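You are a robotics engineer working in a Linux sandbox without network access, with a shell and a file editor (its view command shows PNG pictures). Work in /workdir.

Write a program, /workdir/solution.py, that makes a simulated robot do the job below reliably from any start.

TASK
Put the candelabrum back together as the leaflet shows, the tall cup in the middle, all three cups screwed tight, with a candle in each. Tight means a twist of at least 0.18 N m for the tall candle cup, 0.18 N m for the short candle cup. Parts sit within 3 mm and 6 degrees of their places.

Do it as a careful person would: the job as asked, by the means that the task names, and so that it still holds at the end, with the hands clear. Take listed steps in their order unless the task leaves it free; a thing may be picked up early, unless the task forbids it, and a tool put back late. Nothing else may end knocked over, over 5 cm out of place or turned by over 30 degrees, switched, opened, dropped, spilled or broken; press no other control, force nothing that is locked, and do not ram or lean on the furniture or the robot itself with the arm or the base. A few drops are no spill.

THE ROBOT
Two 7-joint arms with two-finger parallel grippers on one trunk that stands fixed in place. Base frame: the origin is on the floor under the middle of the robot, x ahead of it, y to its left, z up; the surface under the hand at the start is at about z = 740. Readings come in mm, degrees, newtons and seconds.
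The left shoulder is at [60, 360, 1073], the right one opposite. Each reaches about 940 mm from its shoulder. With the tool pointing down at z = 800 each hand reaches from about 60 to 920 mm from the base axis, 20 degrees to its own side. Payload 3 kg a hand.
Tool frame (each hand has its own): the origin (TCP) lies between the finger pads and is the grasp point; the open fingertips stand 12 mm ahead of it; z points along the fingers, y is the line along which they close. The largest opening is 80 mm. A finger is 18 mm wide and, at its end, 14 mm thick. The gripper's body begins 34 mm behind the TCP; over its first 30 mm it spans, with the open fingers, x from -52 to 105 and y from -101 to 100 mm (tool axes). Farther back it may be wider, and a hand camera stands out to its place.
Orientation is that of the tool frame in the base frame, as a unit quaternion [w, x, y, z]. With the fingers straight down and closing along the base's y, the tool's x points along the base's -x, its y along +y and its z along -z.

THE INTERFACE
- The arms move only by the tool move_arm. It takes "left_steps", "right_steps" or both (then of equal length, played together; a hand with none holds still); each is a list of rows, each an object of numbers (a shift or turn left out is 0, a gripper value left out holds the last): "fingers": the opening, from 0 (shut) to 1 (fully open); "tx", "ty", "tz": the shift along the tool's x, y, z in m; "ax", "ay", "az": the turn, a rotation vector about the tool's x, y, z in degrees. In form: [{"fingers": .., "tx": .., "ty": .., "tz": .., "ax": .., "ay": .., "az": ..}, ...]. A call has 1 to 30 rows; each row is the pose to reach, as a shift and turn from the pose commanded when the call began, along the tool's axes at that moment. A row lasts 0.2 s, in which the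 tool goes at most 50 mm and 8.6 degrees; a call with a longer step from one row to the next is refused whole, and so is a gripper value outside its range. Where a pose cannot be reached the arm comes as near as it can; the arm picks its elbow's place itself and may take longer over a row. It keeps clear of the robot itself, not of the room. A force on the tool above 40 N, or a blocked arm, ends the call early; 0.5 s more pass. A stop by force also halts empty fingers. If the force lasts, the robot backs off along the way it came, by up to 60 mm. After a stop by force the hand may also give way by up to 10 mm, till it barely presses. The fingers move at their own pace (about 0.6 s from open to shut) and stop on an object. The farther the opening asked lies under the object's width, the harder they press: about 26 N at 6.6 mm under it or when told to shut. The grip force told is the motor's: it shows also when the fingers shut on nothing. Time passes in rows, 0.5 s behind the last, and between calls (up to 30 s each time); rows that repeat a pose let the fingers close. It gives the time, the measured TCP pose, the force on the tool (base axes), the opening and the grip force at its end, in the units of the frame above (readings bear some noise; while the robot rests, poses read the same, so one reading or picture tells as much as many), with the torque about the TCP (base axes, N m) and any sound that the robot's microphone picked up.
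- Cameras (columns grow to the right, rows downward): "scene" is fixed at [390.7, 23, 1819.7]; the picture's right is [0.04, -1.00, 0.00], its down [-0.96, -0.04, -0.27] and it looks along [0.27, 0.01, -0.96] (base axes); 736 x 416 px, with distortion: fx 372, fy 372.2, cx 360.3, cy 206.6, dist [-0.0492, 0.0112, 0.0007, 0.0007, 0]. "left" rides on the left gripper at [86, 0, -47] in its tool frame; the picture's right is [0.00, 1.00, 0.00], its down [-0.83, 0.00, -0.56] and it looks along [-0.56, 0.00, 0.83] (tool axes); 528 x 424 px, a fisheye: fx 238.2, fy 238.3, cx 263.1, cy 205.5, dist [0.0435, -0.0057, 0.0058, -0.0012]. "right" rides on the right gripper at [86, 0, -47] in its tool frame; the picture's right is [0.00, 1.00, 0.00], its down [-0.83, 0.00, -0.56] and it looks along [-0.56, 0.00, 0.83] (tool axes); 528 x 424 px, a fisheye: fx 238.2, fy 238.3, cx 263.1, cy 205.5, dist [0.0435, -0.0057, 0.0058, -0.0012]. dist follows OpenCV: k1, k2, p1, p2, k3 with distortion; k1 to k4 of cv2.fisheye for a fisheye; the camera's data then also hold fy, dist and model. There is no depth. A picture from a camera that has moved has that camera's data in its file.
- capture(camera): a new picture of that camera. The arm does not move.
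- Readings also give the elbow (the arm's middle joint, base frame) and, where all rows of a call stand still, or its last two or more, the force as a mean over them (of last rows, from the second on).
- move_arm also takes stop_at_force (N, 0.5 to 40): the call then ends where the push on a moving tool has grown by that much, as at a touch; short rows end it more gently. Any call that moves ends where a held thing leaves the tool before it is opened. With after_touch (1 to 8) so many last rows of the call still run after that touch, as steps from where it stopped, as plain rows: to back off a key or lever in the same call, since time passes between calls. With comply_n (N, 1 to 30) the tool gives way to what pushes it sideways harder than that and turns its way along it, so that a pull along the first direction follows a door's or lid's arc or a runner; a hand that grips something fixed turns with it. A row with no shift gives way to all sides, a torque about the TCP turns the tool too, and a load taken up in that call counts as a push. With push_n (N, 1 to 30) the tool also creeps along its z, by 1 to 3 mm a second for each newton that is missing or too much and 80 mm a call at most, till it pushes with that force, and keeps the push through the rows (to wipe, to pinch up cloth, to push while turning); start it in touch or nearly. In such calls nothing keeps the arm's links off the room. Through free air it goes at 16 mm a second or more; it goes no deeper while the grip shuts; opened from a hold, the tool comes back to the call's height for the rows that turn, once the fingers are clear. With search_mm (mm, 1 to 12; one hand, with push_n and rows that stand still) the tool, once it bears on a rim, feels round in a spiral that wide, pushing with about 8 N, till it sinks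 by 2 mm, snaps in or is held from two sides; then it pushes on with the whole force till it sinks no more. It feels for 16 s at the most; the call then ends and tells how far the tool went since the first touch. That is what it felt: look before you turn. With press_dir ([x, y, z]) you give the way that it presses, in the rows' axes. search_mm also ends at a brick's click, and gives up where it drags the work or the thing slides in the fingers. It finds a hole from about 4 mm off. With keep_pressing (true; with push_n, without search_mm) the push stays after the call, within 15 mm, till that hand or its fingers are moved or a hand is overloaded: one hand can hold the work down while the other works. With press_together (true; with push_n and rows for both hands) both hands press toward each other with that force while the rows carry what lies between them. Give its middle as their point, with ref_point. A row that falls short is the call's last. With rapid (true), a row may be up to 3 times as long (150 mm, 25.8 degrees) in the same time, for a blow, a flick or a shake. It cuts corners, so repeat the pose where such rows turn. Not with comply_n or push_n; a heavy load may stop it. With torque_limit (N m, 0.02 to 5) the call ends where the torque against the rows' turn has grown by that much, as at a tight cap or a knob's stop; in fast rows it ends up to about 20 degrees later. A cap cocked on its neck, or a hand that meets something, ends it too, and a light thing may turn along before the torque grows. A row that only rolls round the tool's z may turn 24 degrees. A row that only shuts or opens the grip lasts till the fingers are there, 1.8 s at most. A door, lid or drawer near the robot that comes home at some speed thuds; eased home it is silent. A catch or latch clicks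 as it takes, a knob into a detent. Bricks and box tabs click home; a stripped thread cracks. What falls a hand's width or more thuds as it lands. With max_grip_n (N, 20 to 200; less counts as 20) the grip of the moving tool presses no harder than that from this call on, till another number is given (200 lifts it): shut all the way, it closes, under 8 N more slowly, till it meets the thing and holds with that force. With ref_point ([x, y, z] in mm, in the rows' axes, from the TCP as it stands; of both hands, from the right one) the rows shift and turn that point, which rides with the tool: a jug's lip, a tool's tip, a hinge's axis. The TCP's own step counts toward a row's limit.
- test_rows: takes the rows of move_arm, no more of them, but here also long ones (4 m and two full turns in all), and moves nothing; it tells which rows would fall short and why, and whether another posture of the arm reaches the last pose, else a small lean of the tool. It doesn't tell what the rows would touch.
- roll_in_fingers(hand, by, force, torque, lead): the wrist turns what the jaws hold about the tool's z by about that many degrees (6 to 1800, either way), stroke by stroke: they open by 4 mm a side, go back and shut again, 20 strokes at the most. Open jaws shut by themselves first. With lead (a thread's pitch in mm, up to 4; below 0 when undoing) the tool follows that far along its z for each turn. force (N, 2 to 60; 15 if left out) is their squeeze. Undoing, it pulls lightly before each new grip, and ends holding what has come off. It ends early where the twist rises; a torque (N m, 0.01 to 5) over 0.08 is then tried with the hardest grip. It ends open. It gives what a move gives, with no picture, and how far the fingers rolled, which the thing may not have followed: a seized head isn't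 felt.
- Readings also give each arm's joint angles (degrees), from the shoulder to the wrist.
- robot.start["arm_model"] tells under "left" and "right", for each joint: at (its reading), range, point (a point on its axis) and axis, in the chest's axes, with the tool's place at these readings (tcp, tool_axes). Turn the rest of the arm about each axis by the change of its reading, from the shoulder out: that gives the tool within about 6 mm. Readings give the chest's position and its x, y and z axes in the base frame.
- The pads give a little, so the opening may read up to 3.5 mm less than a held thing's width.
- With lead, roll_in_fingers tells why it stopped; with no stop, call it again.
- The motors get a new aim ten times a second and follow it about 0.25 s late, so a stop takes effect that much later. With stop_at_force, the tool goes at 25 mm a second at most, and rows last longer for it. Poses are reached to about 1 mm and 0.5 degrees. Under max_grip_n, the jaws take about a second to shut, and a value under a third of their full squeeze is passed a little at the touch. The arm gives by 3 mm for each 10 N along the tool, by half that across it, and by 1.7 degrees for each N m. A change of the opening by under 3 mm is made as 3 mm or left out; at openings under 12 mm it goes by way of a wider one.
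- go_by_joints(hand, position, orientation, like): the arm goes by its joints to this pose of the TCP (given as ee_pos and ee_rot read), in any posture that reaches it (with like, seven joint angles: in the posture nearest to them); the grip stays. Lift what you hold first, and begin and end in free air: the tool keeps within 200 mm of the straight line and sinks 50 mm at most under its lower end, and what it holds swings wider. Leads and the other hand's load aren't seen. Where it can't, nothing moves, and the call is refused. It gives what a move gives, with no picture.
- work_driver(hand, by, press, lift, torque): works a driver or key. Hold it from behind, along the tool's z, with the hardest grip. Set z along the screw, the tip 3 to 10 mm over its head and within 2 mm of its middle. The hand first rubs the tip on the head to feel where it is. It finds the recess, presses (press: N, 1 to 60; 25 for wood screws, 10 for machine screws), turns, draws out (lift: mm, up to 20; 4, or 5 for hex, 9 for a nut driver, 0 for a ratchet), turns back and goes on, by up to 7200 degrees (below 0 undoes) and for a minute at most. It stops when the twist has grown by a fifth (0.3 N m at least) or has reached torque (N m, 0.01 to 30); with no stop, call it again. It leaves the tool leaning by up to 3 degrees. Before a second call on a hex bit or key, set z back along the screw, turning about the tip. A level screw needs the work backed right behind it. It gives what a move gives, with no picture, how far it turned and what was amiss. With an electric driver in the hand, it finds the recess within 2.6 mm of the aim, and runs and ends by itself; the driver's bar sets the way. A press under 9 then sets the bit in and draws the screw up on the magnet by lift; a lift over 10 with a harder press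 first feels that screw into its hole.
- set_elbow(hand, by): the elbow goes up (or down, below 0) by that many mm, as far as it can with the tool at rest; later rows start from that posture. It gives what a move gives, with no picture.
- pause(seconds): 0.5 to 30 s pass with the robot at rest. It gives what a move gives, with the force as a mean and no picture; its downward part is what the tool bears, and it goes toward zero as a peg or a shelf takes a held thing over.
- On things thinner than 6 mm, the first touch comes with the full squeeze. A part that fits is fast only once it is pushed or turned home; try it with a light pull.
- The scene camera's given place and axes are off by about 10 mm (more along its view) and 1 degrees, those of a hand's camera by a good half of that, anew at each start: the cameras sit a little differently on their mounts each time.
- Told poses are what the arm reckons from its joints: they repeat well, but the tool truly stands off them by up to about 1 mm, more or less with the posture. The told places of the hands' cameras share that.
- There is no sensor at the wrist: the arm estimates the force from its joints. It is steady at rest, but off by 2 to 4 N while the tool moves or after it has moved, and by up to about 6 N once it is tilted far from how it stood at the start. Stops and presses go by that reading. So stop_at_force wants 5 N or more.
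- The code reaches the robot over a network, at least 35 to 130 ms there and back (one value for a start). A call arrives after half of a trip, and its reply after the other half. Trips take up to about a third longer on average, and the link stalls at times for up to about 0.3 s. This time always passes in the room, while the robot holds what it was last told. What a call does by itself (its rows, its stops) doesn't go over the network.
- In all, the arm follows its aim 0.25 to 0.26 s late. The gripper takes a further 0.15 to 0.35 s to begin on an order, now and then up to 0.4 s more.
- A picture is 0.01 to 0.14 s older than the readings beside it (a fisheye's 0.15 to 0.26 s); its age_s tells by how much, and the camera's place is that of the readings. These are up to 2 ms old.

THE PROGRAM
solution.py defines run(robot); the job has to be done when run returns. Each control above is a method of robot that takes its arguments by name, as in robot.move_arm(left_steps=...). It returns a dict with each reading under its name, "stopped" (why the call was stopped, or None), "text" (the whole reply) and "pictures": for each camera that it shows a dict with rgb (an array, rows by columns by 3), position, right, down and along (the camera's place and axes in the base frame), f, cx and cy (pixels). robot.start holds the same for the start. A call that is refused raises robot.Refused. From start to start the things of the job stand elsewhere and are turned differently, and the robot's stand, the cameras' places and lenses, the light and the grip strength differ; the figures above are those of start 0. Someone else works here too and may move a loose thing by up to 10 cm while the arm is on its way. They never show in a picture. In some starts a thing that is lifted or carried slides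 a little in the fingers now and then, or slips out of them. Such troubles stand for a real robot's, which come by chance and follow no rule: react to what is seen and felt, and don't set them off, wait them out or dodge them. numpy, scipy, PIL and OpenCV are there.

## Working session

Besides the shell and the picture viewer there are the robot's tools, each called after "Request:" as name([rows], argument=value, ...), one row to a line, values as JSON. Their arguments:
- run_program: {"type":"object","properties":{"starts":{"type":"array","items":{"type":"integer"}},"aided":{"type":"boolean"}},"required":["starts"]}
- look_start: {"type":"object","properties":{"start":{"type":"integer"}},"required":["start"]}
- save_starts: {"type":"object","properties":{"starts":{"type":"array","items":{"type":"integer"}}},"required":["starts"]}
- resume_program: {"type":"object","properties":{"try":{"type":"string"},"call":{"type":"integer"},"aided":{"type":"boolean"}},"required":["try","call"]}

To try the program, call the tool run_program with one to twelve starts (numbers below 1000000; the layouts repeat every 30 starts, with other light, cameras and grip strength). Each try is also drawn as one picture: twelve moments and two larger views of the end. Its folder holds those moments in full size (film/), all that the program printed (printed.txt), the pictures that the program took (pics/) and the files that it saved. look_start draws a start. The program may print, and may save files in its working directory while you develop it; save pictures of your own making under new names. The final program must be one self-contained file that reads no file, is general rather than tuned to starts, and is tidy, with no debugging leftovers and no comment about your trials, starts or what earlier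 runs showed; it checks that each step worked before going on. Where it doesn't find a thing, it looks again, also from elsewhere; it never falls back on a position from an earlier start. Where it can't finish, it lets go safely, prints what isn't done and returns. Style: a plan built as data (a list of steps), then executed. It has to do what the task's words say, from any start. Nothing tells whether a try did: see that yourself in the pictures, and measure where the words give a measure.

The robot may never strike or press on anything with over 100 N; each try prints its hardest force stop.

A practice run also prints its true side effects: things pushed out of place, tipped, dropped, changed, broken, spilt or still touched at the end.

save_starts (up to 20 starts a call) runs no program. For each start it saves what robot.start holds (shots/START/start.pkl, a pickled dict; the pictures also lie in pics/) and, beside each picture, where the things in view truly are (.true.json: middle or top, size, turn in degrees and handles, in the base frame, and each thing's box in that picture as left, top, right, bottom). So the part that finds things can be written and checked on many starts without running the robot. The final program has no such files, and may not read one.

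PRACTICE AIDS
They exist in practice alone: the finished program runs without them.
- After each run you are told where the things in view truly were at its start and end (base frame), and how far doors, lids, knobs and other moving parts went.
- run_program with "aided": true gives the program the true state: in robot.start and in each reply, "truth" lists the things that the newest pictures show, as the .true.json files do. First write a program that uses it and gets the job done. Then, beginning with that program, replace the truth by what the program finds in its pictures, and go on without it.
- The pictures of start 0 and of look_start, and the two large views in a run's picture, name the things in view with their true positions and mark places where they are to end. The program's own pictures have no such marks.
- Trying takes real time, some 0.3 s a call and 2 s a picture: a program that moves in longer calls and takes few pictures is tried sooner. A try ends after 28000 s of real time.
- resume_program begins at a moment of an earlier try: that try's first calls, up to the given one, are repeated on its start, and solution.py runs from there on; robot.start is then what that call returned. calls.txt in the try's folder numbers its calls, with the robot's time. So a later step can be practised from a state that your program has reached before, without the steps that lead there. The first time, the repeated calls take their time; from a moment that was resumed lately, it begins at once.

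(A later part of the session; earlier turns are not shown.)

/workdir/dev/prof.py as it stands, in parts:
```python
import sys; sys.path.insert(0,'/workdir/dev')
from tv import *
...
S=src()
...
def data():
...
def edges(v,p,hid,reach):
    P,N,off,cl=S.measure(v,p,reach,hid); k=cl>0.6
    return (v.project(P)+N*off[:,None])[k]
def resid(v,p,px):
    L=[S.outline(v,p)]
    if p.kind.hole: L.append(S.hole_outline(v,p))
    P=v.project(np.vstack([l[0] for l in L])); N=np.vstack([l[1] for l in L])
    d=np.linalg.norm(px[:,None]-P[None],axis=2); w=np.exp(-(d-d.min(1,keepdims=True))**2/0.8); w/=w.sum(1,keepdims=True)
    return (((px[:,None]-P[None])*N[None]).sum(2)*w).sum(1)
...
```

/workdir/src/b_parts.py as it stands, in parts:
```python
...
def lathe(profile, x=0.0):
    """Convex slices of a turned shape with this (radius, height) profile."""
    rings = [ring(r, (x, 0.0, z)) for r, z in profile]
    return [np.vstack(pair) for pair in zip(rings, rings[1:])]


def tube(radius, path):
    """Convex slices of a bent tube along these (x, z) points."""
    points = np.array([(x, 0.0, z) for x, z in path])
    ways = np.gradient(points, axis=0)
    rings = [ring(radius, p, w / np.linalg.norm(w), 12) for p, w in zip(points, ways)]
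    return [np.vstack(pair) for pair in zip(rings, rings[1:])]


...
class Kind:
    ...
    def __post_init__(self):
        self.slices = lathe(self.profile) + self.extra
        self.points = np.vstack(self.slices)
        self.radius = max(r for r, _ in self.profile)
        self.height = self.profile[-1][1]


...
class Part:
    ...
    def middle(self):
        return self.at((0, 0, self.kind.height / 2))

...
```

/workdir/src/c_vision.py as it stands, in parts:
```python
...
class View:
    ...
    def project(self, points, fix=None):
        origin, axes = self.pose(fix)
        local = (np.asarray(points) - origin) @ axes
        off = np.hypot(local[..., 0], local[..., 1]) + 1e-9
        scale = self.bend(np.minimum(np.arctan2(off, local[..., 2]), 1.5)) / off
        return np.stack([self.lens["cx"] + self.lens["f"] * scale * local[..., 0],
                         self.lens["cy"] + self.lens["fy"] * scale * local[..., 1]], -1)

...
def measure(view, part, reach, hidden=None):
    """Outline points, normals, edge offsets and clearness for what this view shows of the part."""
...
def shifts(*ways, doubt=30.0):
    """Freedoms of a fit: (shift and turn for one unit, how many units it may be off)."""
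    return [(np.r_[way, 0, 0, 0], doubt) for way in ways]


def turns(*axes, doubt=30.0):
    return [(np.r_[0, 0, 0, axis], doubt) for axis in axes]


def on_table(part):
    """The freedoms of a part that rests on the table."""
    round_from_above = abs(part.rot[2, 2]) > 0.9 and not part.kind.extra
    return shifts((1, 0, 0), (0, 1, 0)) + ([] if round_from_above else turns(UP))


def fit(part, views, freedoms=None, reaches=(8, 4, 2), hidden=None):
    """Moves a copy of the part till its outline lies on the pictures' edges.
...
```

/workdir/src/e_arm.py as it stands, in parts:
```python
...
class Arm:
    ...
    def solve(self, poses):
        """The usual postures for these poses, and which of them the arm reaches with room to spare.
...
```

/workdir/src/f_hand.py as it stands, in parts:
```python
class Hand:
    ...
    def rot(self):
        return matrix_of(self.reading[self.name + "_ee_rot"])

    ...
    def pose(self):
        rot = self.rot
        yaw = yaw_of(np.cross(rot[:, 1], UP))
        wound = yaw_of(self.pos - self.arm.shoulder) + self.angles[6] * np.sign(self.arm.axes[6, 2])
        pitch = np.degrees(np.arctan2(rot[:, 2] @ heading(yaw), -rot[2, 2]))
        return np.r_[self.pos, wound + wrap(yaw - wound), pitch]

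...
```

View /workdir/out/a.png

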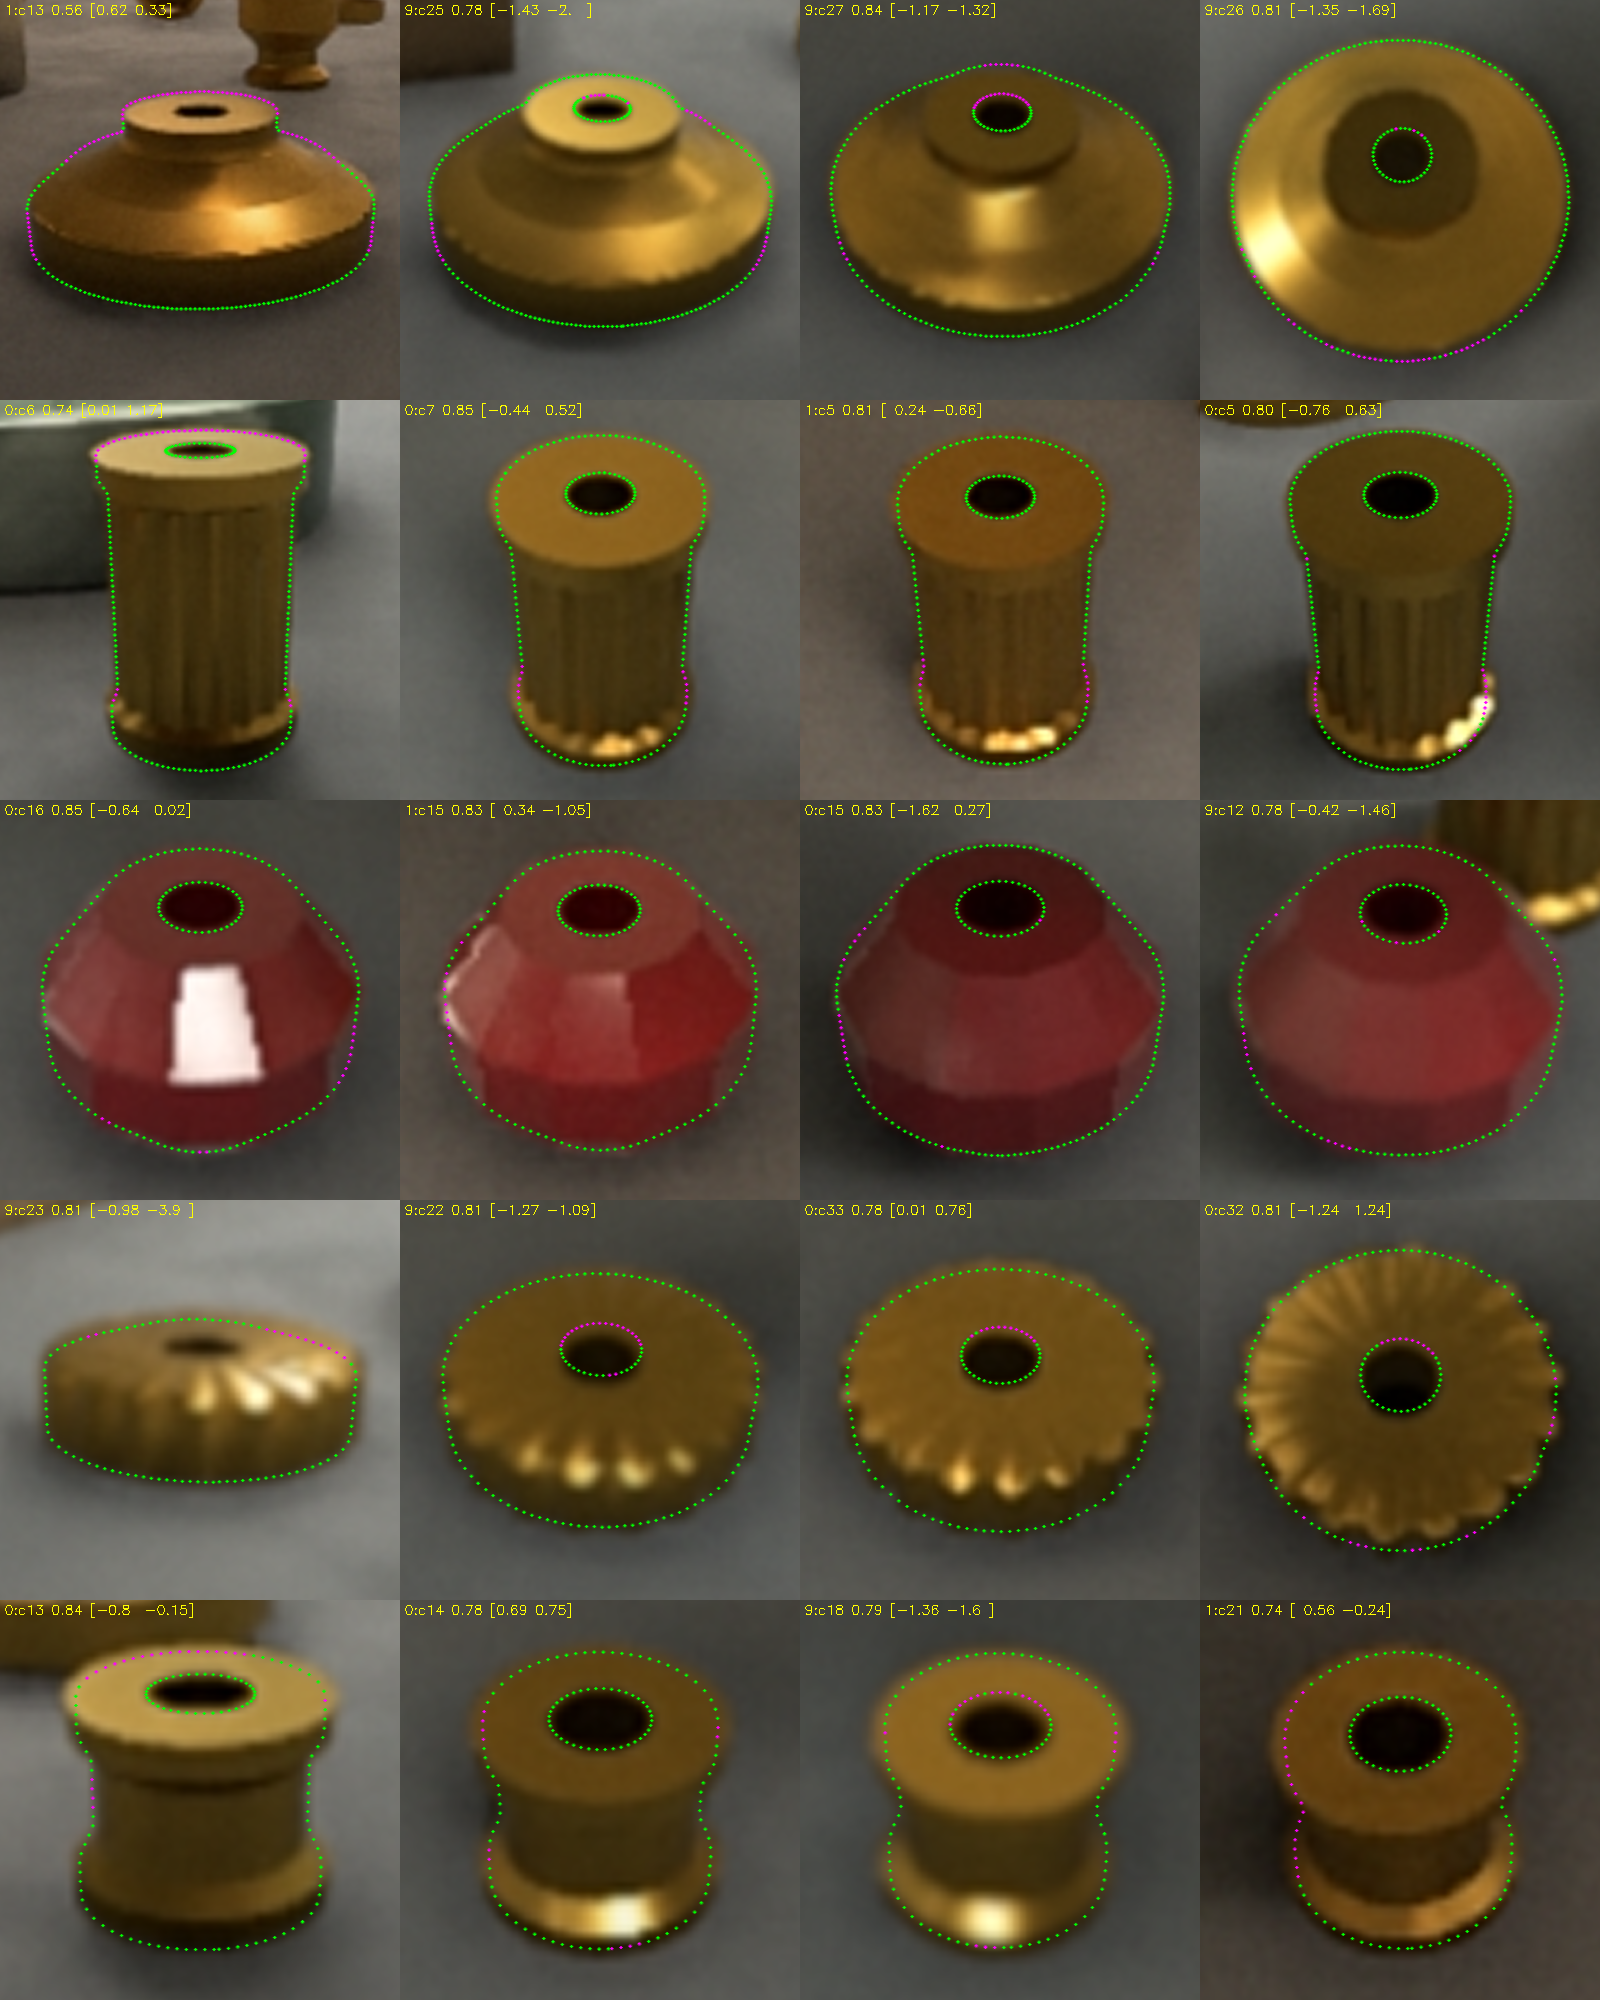

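View /workdir/out/b.png

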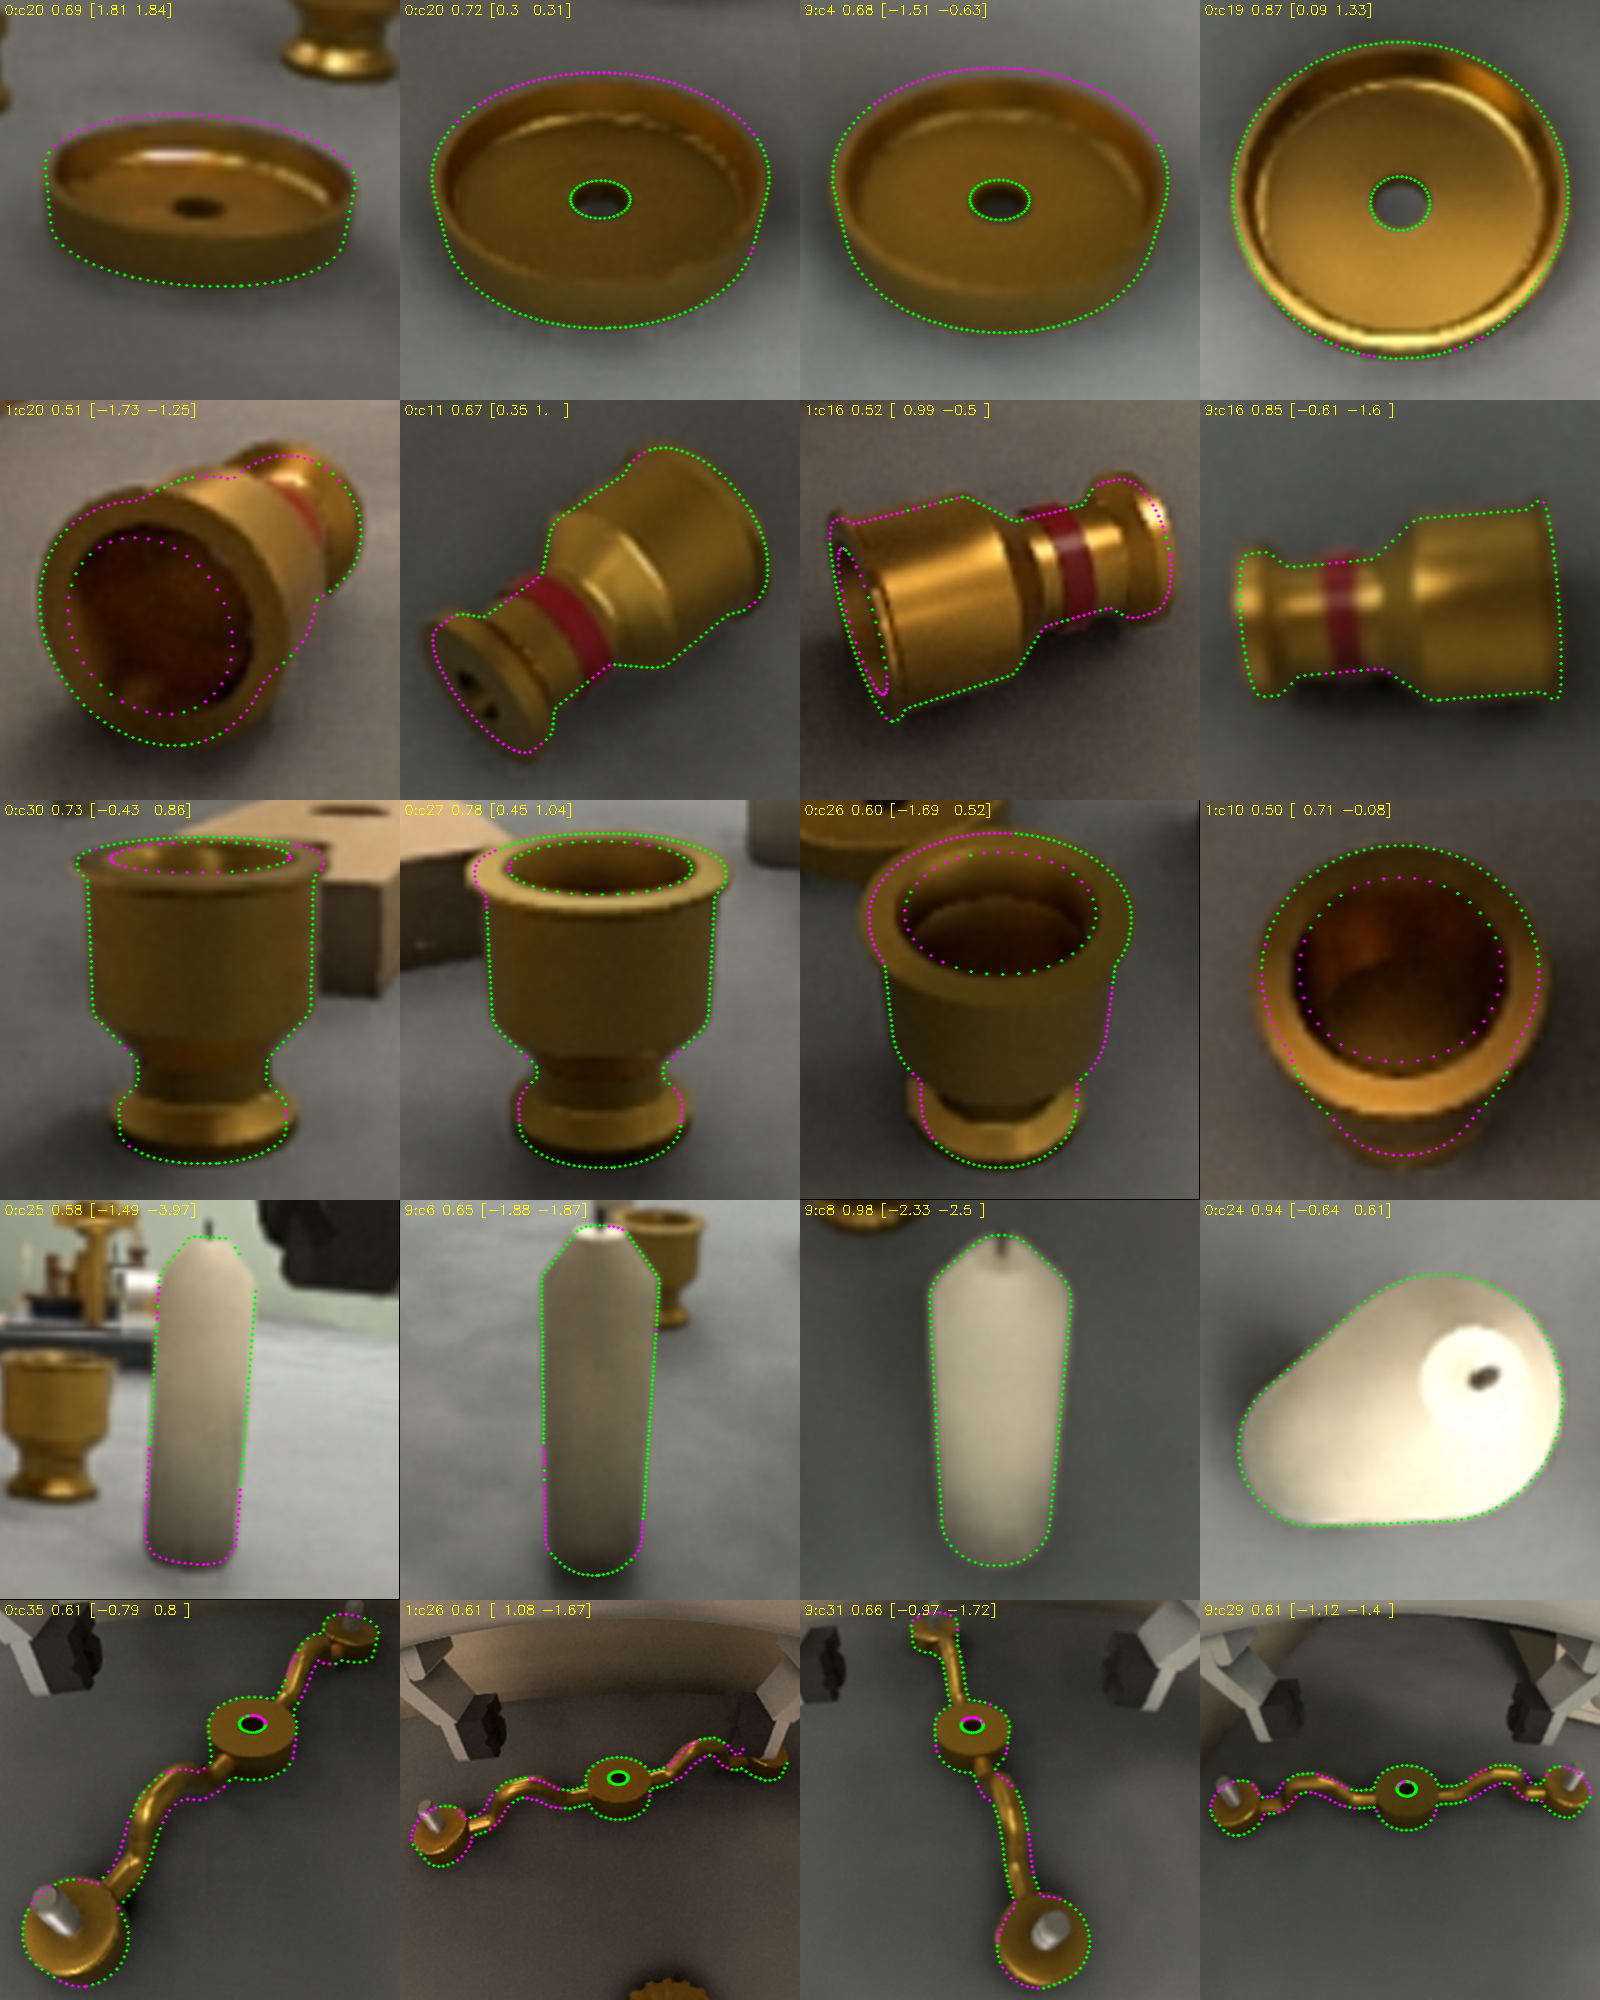

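```bash
cd /workdir; cat > dev/prof2.py <<'E'
import sys; sys.path.insert(0,'/workdir/dev')
from prof import *
D,E=data()
PARTS={}
for st,v,i,p,hid in D: PARTS[st,i]=p
def calib2():
    for st,eye in E.items():
        for reach in (6,4,3,2):
            A=[];b=[];W=[]
            for s,v,i,p,hid in D:
                if s!=st or p.kind is S.ARM: continue
                P,N,off,cl=S.measure(v,p,reach,hid)
                J=np.zeros((len(P),6+32))
                for k in range(6):
                    f=eye.fix.copy(); f[k]+=0.05; J[:,k]=((v.project(P,f)-v.project(P))*N).sum(1)/0.05
                for k in range(2): J[:,6+2*i+k]=((v.project(P+0.1*np.eye(3)[k])-v.project(P))*N).sum(1)/0.1
                A.append(J);b.append(off);W.append(cl)
            A,b,W=map(np.concatenate,(A,b,W)); x=np.zeros(38)
            for sp in reach*np.array([1,.6,.4,.3]):
                w=W/(1+((b-A@x)/sp)**2)**2
                x=np.linalg.solve(A.T@(w[:,None]*A)+np.diag([0.01]*6+[1]*32),A.T@(w*b))
            eye.fix=eye.fix+x[:6]
            for (s,i),p in PARTS.items():
                if s==st: p.pos=p.pos+np.r_[x[6+2*i:8+2*i],0]
        print(st,eye.fix,np.sqrt(np.average(b**2,weights=w)))
def setk(k,prof,hole,extra=None):
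    k.profile=tuple(map(tuple,prof)); k.hole=hole
    if extra is not None: k.extra=extra
    k.__post_init__()
def cup(x,H): return [(x[0],0),(x[0],x[1]),(x[2],x[3]),(x[2],x[4]),(x[5],x[6]),(x[5],H-x[7]),(x[8],H-x[7]+.3),(x[8],H)],(x[9],H)
def arm(x):
    br=[(14,x[3]),(22,x[3]),(28,x[4]),(35,x[5]),(42,x[6]),(49,x[7]),(56,x[8]),(62,x[9]),(67,x[10]),(74,x[10])]
    return [(15,0),(15,12)],(4.3,12),[q for s in(1,-1) for q in S.lathe(((x[0],0),(x[0],12)),s*x[1])+S.tube(x[2],[(s*a,z) for a,z in br])]
M={S.BELL:([28,6,21,12,11,16,12,17.5,4.3],lambda x:([(x[0],0),(x[0],x[1]),(x[2],x[3]),(x[4],x[5]),(x[6],x[7]),(x[6],20)],(x[8],20))),
 S.STEM:([13.4,4,12,6,4.3],lambda x:([(x[0],0),(x[0],x[1]),(x[2],x[3]),(x[2],40-x[3]),(x[0],40-x[1]),(x[0],40)],(x[4],40))),
 S.BALL:([10.8,17.6,10,4.3],lambda x:([(x[0],0),(x[1],x[2]),(x[1],28-x[2]),(x[0],28)],(x[3],28))),
 S.COLLAR:([17.3,17.5,8,14,4.3,9.5],lambda x:([(x[0],0),(x[1],x[2]),(x[3],10)],(x[4],x[5]))),
 S.SPOOL:([10.6,3,8.6,5.5,4.3],lambda x:([(x[0],0),(x[0],x[1]),(x[2],x[3]),(x[2],18-x[3]),(x[0],18-x[1]),(x[0],18)],(x[4],18))),
 S.PAN:([23.3,23.8,9.5,4.3,3],lambda x:([(x[0],0),(x[1],x[2])],(x[3],x[4]))),
 S.SHORT_CUP:([11.8,3,8.3,6,10,13.8,17,1.8,15.3,11.2],lambda x:cup(x,36)),
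 S.TALL_CUP:([11.8,3,8.5,6,19,13.8,26,1.8,15.3,11.2],lambda x:cup(x,45)),
 S.CANDLE:([8,3,9.8,58,4.5,66],lambda x:([(x[0],0),(x[2],x[1]),(x[2],x[3]),(x[4],x[5])],None)),
 S.ARM:([13,86,4,6,8,15,20,20,15,8,6],arm)}
X={k:np.array(m[0],float) for k,m in M.items()}
for k in M: setk(k,*M[k][1](X[k]))
for it in range(2):
    calib2()
    for k,(x0,f) in M.items():
        L=[d for d in D if d[3].kind is k]; L=sorted(L,key=lambda d:np.linalg.norm(d[1].pose()[0]-d[3].middle))[:14]
        for rep in range(2):
            A=[];b=[];sups=[]
            for st,v,i,p,hid in L:
                fr=S.on_table(p)+(S.shifts(S.UP,doubt=1)+S.turns(np.cross(S.UP,p.rot[:,2]),doubt=2) if k is S.TALL_CUP else [])
                q,sup=S.fit(p,[v],fr,reaches=(5,3,2),hidden={v:hid}); sups.append(sup)
                if k is S.TALL_CUP and it and rep: print('   tilt',np.degrees(np.arccos(q.rot[2,2])).round(1),q.middle[2].round(1),end='')
                px=edges(v,q,hid,3); r0=resid(v,q,px); J=[]
                for j in range(len(x0)):
                    x=X[k].copy(); x[j]+=0.6; setk(k,*f(x)); J.append((resid(v,q,px)-r0)/0.6)
                setk(k,*f(X[k])); A.append(np.array(J).T); b.append(r0)
            A,b=np.vstack(A),np.concatenate(b); w=1/(1+(b/1.5)**2)**2
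            X[k]=X[k]-np.linalg.solve(A.T@(w[:,None]*A)+6*np.eye(len(x0)),A.T@(w*b)); setk(k,*f(X[k]))
        print(k.name,len(L),np.mean(sups).round(2),X[k].round(1))
E
python dev/prof2.py
```

```text
0 [ 0.33 -2.19  0.29 -0.19  0.17  0.17] 0.34456164938345435
1 [-2.31 -0.54 -8.61 -0.28 -0.23  0.14] 0.33191241516156933
9 [ 1.95  2.49 -6.96  0.49 -0.46 -0.69] 0.3233270918024996
bell foot 14 0.83 [27.8  6.8 21.  11.9 10.9 15.8 11.4 17.4  4.1]
fluted stem 11 0.91 [13.6  3.9 12.2  6.3  4.1]
ruby glass ball 8 0.78 [10.7 17.4  9.5  4.1]
beaded collar 14 0.83 [17.2 17.6  8.1 13.6  4.1  9.2]
spool neck 14 0.91 [10.7  2.7  8.6  5.5  4.1]
drip pan 14 0.9 [23.1 24.2  8.8  4.2  2.9]
short candle cup 14 0.77 [11.8  3.1  8.5  5.9 10.9 13.8 16.9  1.8 15.6 11.6]
tall candle cup 14 0.84 [11.9  3.   8.7  5.7 19.9 13.8 26.4  1.5 15.4 11.4]
candle 14 0.83 [ 8.1  3.7  9.8 58.   4.  65.9]
cross arm 5 0.65 [13.1 85.4  4.   6.2  8.7 16.7 20.7 20.1 14.2  7.2  5.4]
0 [ 0.32 -2.06  0.23 -0.11  0.17  0.2 ] 0.32744682010317355
1 [-2.33 -0.21 -8.74 -0.15 -0.23  0.14] 0.3079157592675841
9 [ 1.99  2.69 -7.08  0.54 -0.48 -0.69] 0.30290396655392243
bell foot 14 0.87 [27.7  7.2 20.7 11.2 10.9 15.8 11.5 17.3  4.1]
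fluted stem 11 0.92 [13.7  3.9 12.2  6.5  4.1]
ruby glass ball 8 0.78 [10.7 17.4  9.3  4.1]
beaded collar 14 0.84 [17.2 17.6  8.1 13.4  4.1  9.2]
spool neck 14 0.92 [10.7  2.6  8.6  5.5  4. ]
drip pan 14 0.9 [23.  24.3  8.8  4.2  2.9]
short candle cup 14 0.81 [11.8  3.1  8.6  5.7 11.3 13.7 16.8  1.4 15.8 11.7]
   tilt 85.0 755.2   tilt 84.3 754.8   tilt 84.0 754.7   tilt 83.3 754.2   tilt 84.2 755.6   tilt 83.7 754.6   tilt 84.5 754.8   tilt 84.3 754.3   tilt 84.3 753.7   tilt 84.8 755.2   tilt 83.9 755.2   tilt 84.5 754.5   tilt 84.6 755.6   tilt 85.5 753.7tall candle cup 14 0.85 [12.   2.9  8.8  5.6 20.3 13.9 26.4  1.3 15.5 11.5]
candle 14 0.83 [ 8.1  3.7  9.8 58.   3.8 66. ]
cross arm 5 0.74 [13.1 85.   4.   6.3  9.1 18.  21.  20.1 13.1  6.3  5.4]
```

```bash
cd /workdir && ls && wc -l src/*.py dev/*.py && cat src/a_head.py src/b_parts.py
```

```text
dev
out
pics
runs
shots
solution.py
src
start0
   69 src/a_head.py
  109 src/b_parts.py
  412 src/c_vision.py
   66 src/d_room.py
  133 src/e_arm.py
   85 src/f_hand.py
  132 src/g_bench.py
    3 dev/build.py
   16 dev/cam0.py
   88 dev/lib0.py
   14 dev/mont.py
   57 dev/prof.py
   62 dev/prof2.py
   29 dev/run_close.py
   29 dev/run_close2.py
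   14 dev/run_elbow.py
   18 dev/spy.py
   13 dev/summ.py
   18 dev/t1.py
   21 dev/t2.py
   17 dev/t3.py
   16 dev/t4.py
   20 dev/t5.py
   19 dev/t6.py
    3 dev/tr.py
   43 dev/tv.py
 1506 total
"""Puts the candelabrum together as its leaflet shows.

The hand cameras survey the table, calibrate themselves on what they see and find each part by
fitting its outline. A list of steps is then worked off; every grasp and path is tested against
a model of the arm and the room, and every step is checked by sight or touch.
Lengths are in mm, angles in degrees, forces in N.
"""
import time
from dataclasses import dataclass, field, replace

import cv2
import numpy as np
from scipy import ndimage
from scipy.optimize import least_squares
from scipy.spatial.transform import Rotation

TABLE = 740.0
UP = np.array([0.0, 0.0, 1.0])
HANDS = ("left", "right")


class Upset(Exception):
    """Something isn't as expected; the step is to be tried again."""


class Failed(Exception):
    """A step that can't be finished."""


# ---------------------------------------------------------------- geometry

def turn(vector):
    """The rotation matrix of a rotation vector in degrees."""
    return Rotation.from_rotvec(vector, degrees=True).as_matrix()


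def turn_of(matrix):
    return Rotation.from_matrix(matrix).as_rotvec(degrees=True)


def matrix_of(quaternion):
    return Rotation.from_quat(np.roll(quaternion, -1)).as_matrix()


def heading(yaw):
    return np.array([np.cos(np.radians(yaw)), np.sin(np.radians(yaw)), 0.0])


def yaw_of(vector):
    return float(np.degrees(np.arctan2(vector[1], vector[0])))


def wrap(angle):
    return (angle + 180.0) % 360.0 - 180.0


def apart(a, b):
    """The distance of two points as seen from above."""
    return float(np.hypot(a[0] - b[0], a[1] - b[1]))


def ramp(value, low, high):
    return np.clip((value - low) / (high - low), 0.0, 1.0)


def disc(radius):
    return cv2.getStructuringElement(cv2.MORPH_ELLIPSE, (2 * radius + 1, 2 * radius + 1))


# ---------------------------------------------------------------- the parts

def ring(radius, centre, axis=UP, count=40):
    across = np.cross(axis, [0.0, 1.0, 0.0])
    across /= np.linalg.norm(across)
    angles = np.linspace(0, 2 * np.pi, count, endpoint=False)[:, None]
    return np.asarray(centre) + radius * (np.cos(angles) * across
                                          + np.sin(angles) * np.cross(axis, across))


def lathe(profile, x=0.0):
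    """Convex slices of a turned shape with this (radius, height) profile."""
    rings = [ring(r, (x, 0.0, z)) for r, z in profile]
    return [np.vstack(pair) for pair in zip(rings, rings[1:])]


def tube(radius, path):
    """Convex slices of a bent tube along these (x, z) points."""
    points = np.array([(x, 0.0, z) for x, z in path])
    ways = np.gradient(points, axis=0)
    rings = [ring(radius, p, w / np.linalg.norm(w), 12) for p, w in zip(points, ways)]
    return [np.vstack(pair) for pair in zip(rings, rings[1:])]


@dataclass(eq=False)
class Kind:
    """A part's shape. Its frame has the origin in the middle of its foot and z along its axis."""
    name: str
    stuff: str                  # what it looks like: brass, ruby, wax, marble or steel
    profile: tuple              # (radius, height) from the foot up
    hole: tuple = None          # (radius, height) of the opening that shows from above
    grip: float = 0.0           # how far over its foot the pads take it
    width: float = 0.0          # what the fingers then close on
    lean: float = None          # the tilt of its axis when it lies, if it can lie
    extra: list = field(default_factory=list)

    def __post_init__(self):
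        self.slices = lathe(self.profile) + self.extra
        self.points = np.vstack(self.slices)
        self.radius = max(r for r, _ in self.profile)
        self.height = self.profile[-1][1]


STUD_OUT, STUD_SEAT, STUD_TOP = 86.0, 12.0, 27.0
ROD_TOP = 179.0
BRANCH = [(14, 6), (24, 6), (30, 9), (36, 16), (42, 20), (48, 20), (54, 16), (60, 9), (65, 6), (74, 6)]

BASE = Kind("marble base", "marble", ((70, 0), (70, 35)))
ROD = Kind("rod", "steel", ((3.9, 35), (3.9, 107), (3.9, ROD_TOP)))
BELL = Kind("bell foot", "brass", ((28, 0), (28, 6), (21, 12), (12, 15), (12, 20)),
            (4.4, 20), 8.5, 55.0)
STEM = Kind("fluted stem", "brass", ((13, 0), (13, 3), (12, 5), (12, 35), (13.3, 37), (13.3, 40)),
            (4.4, 40), 31.0, 26.3, 90.0)
BALL = Kind("ruby glass ball", "ruby", ((10, 0), (17.6, 10), (17.6, 18), (10.8, 28)),
            (4.4, 28), 12.0, 35.0)
COLLAR = Kind("beaded collar", "brass", ((17.3, 0), (17.5, 7), (9, 10)), (4.4, 10), 8.5, 34.8)
ARM = Kind("cross arm", "brass", ((15, 0), (15, 12)), (4.4, 12), 8.5, 29.8,
           extra=[piece for side in (1, -1) for piece in
                  lathe(((13, 0), (13, STUD_SEAT)), side * STUD_OUT)
                  + tube(4.3, [(side * x, z) for x, z in BRANCH])])
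SPOOL = Kind("spool neck", "brass", ((10.3, 0), (10.3, 3), (9, 6), (9, 13), (10.1, 15), (10.1, 18)),
             (4.4, 18), 11.0, 19.8, 90.0)
PAN = Kind("drip pan", "brass", ((23.3, 0), (24, 10)), (4.4, 3), 8.5, 47.2)
TALL_CUP = Kind("tall candle cup", "brass",
                ((11, 0), (11, 3), (8.3, 6), (8.3, 19), (13.8, 26), (13.8, 43), (15, 44), (15, 45)),
                (10.9, 45), 34.0, 29.6, 85.0)
SHORT_CUP = Kind("short candle cup", "brass",
                 ((11, 0), (11, 3), (8.3, 6), (8.3, 10), (13.8, 17), (13.8, 34), (15, 35), (15, 36)),
                 (10.9, 36), 32.0, 29.4, 83.0)
CANDLE = Kind("candle", "wax", ((8, 0), (9.8, 3), (9.8, 58), (4, 66)), None, 49.0, 19.4, 90.0)

INVENTORY = {BASE: 1, BELL: 1, STEM: 1, BALL: 1, COLLAR: 1, ARM: 1, SPOOL: 1,
             PAN: 3, TALL_CUP: 1, SHORT_CUP: 2, CANDLE: 3}


@dataclass(eq=False)
class Part:
    kind: Kind
    pos: np.ndarray
    rot: np.ndarray = field(default_factory=lambda: np.eye(3))
    state: str = "loose"        # loose, lost, held or fitted

    def at(self, points):
        """Points of the part's own frame in the base frame."""
        return self.pos + np.asarray(points, float) @ self.rot.T

    @property
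    def middle(self):
        return self.at((0, 0, self.kind.height / 2))

    @property
    def upright(self):
        return self.rot[2, 2] > 0.9

    @property
    def span(self):
        """The heights of its lowest and highest points."""
        heights = self.at(self.kind.points)[:, 2]
        return heights.min(), heights.max()


def resting(kind, middle, yaw=0.0, tilt=0.0, floor=TABLE):
    """A part that rests on a level floor, its top tilted toward yaw."""
    rot = turn(yaw * UP) @ turn((0, tilt, 0))
    pos = np.array([middle[0], middle[1], 0.0]) - rot[:, 2] * kind.height / 2
    pos[2] = floor - (kind.points @ rot[2]).min()
    return Part(kind, pos, rot)
```

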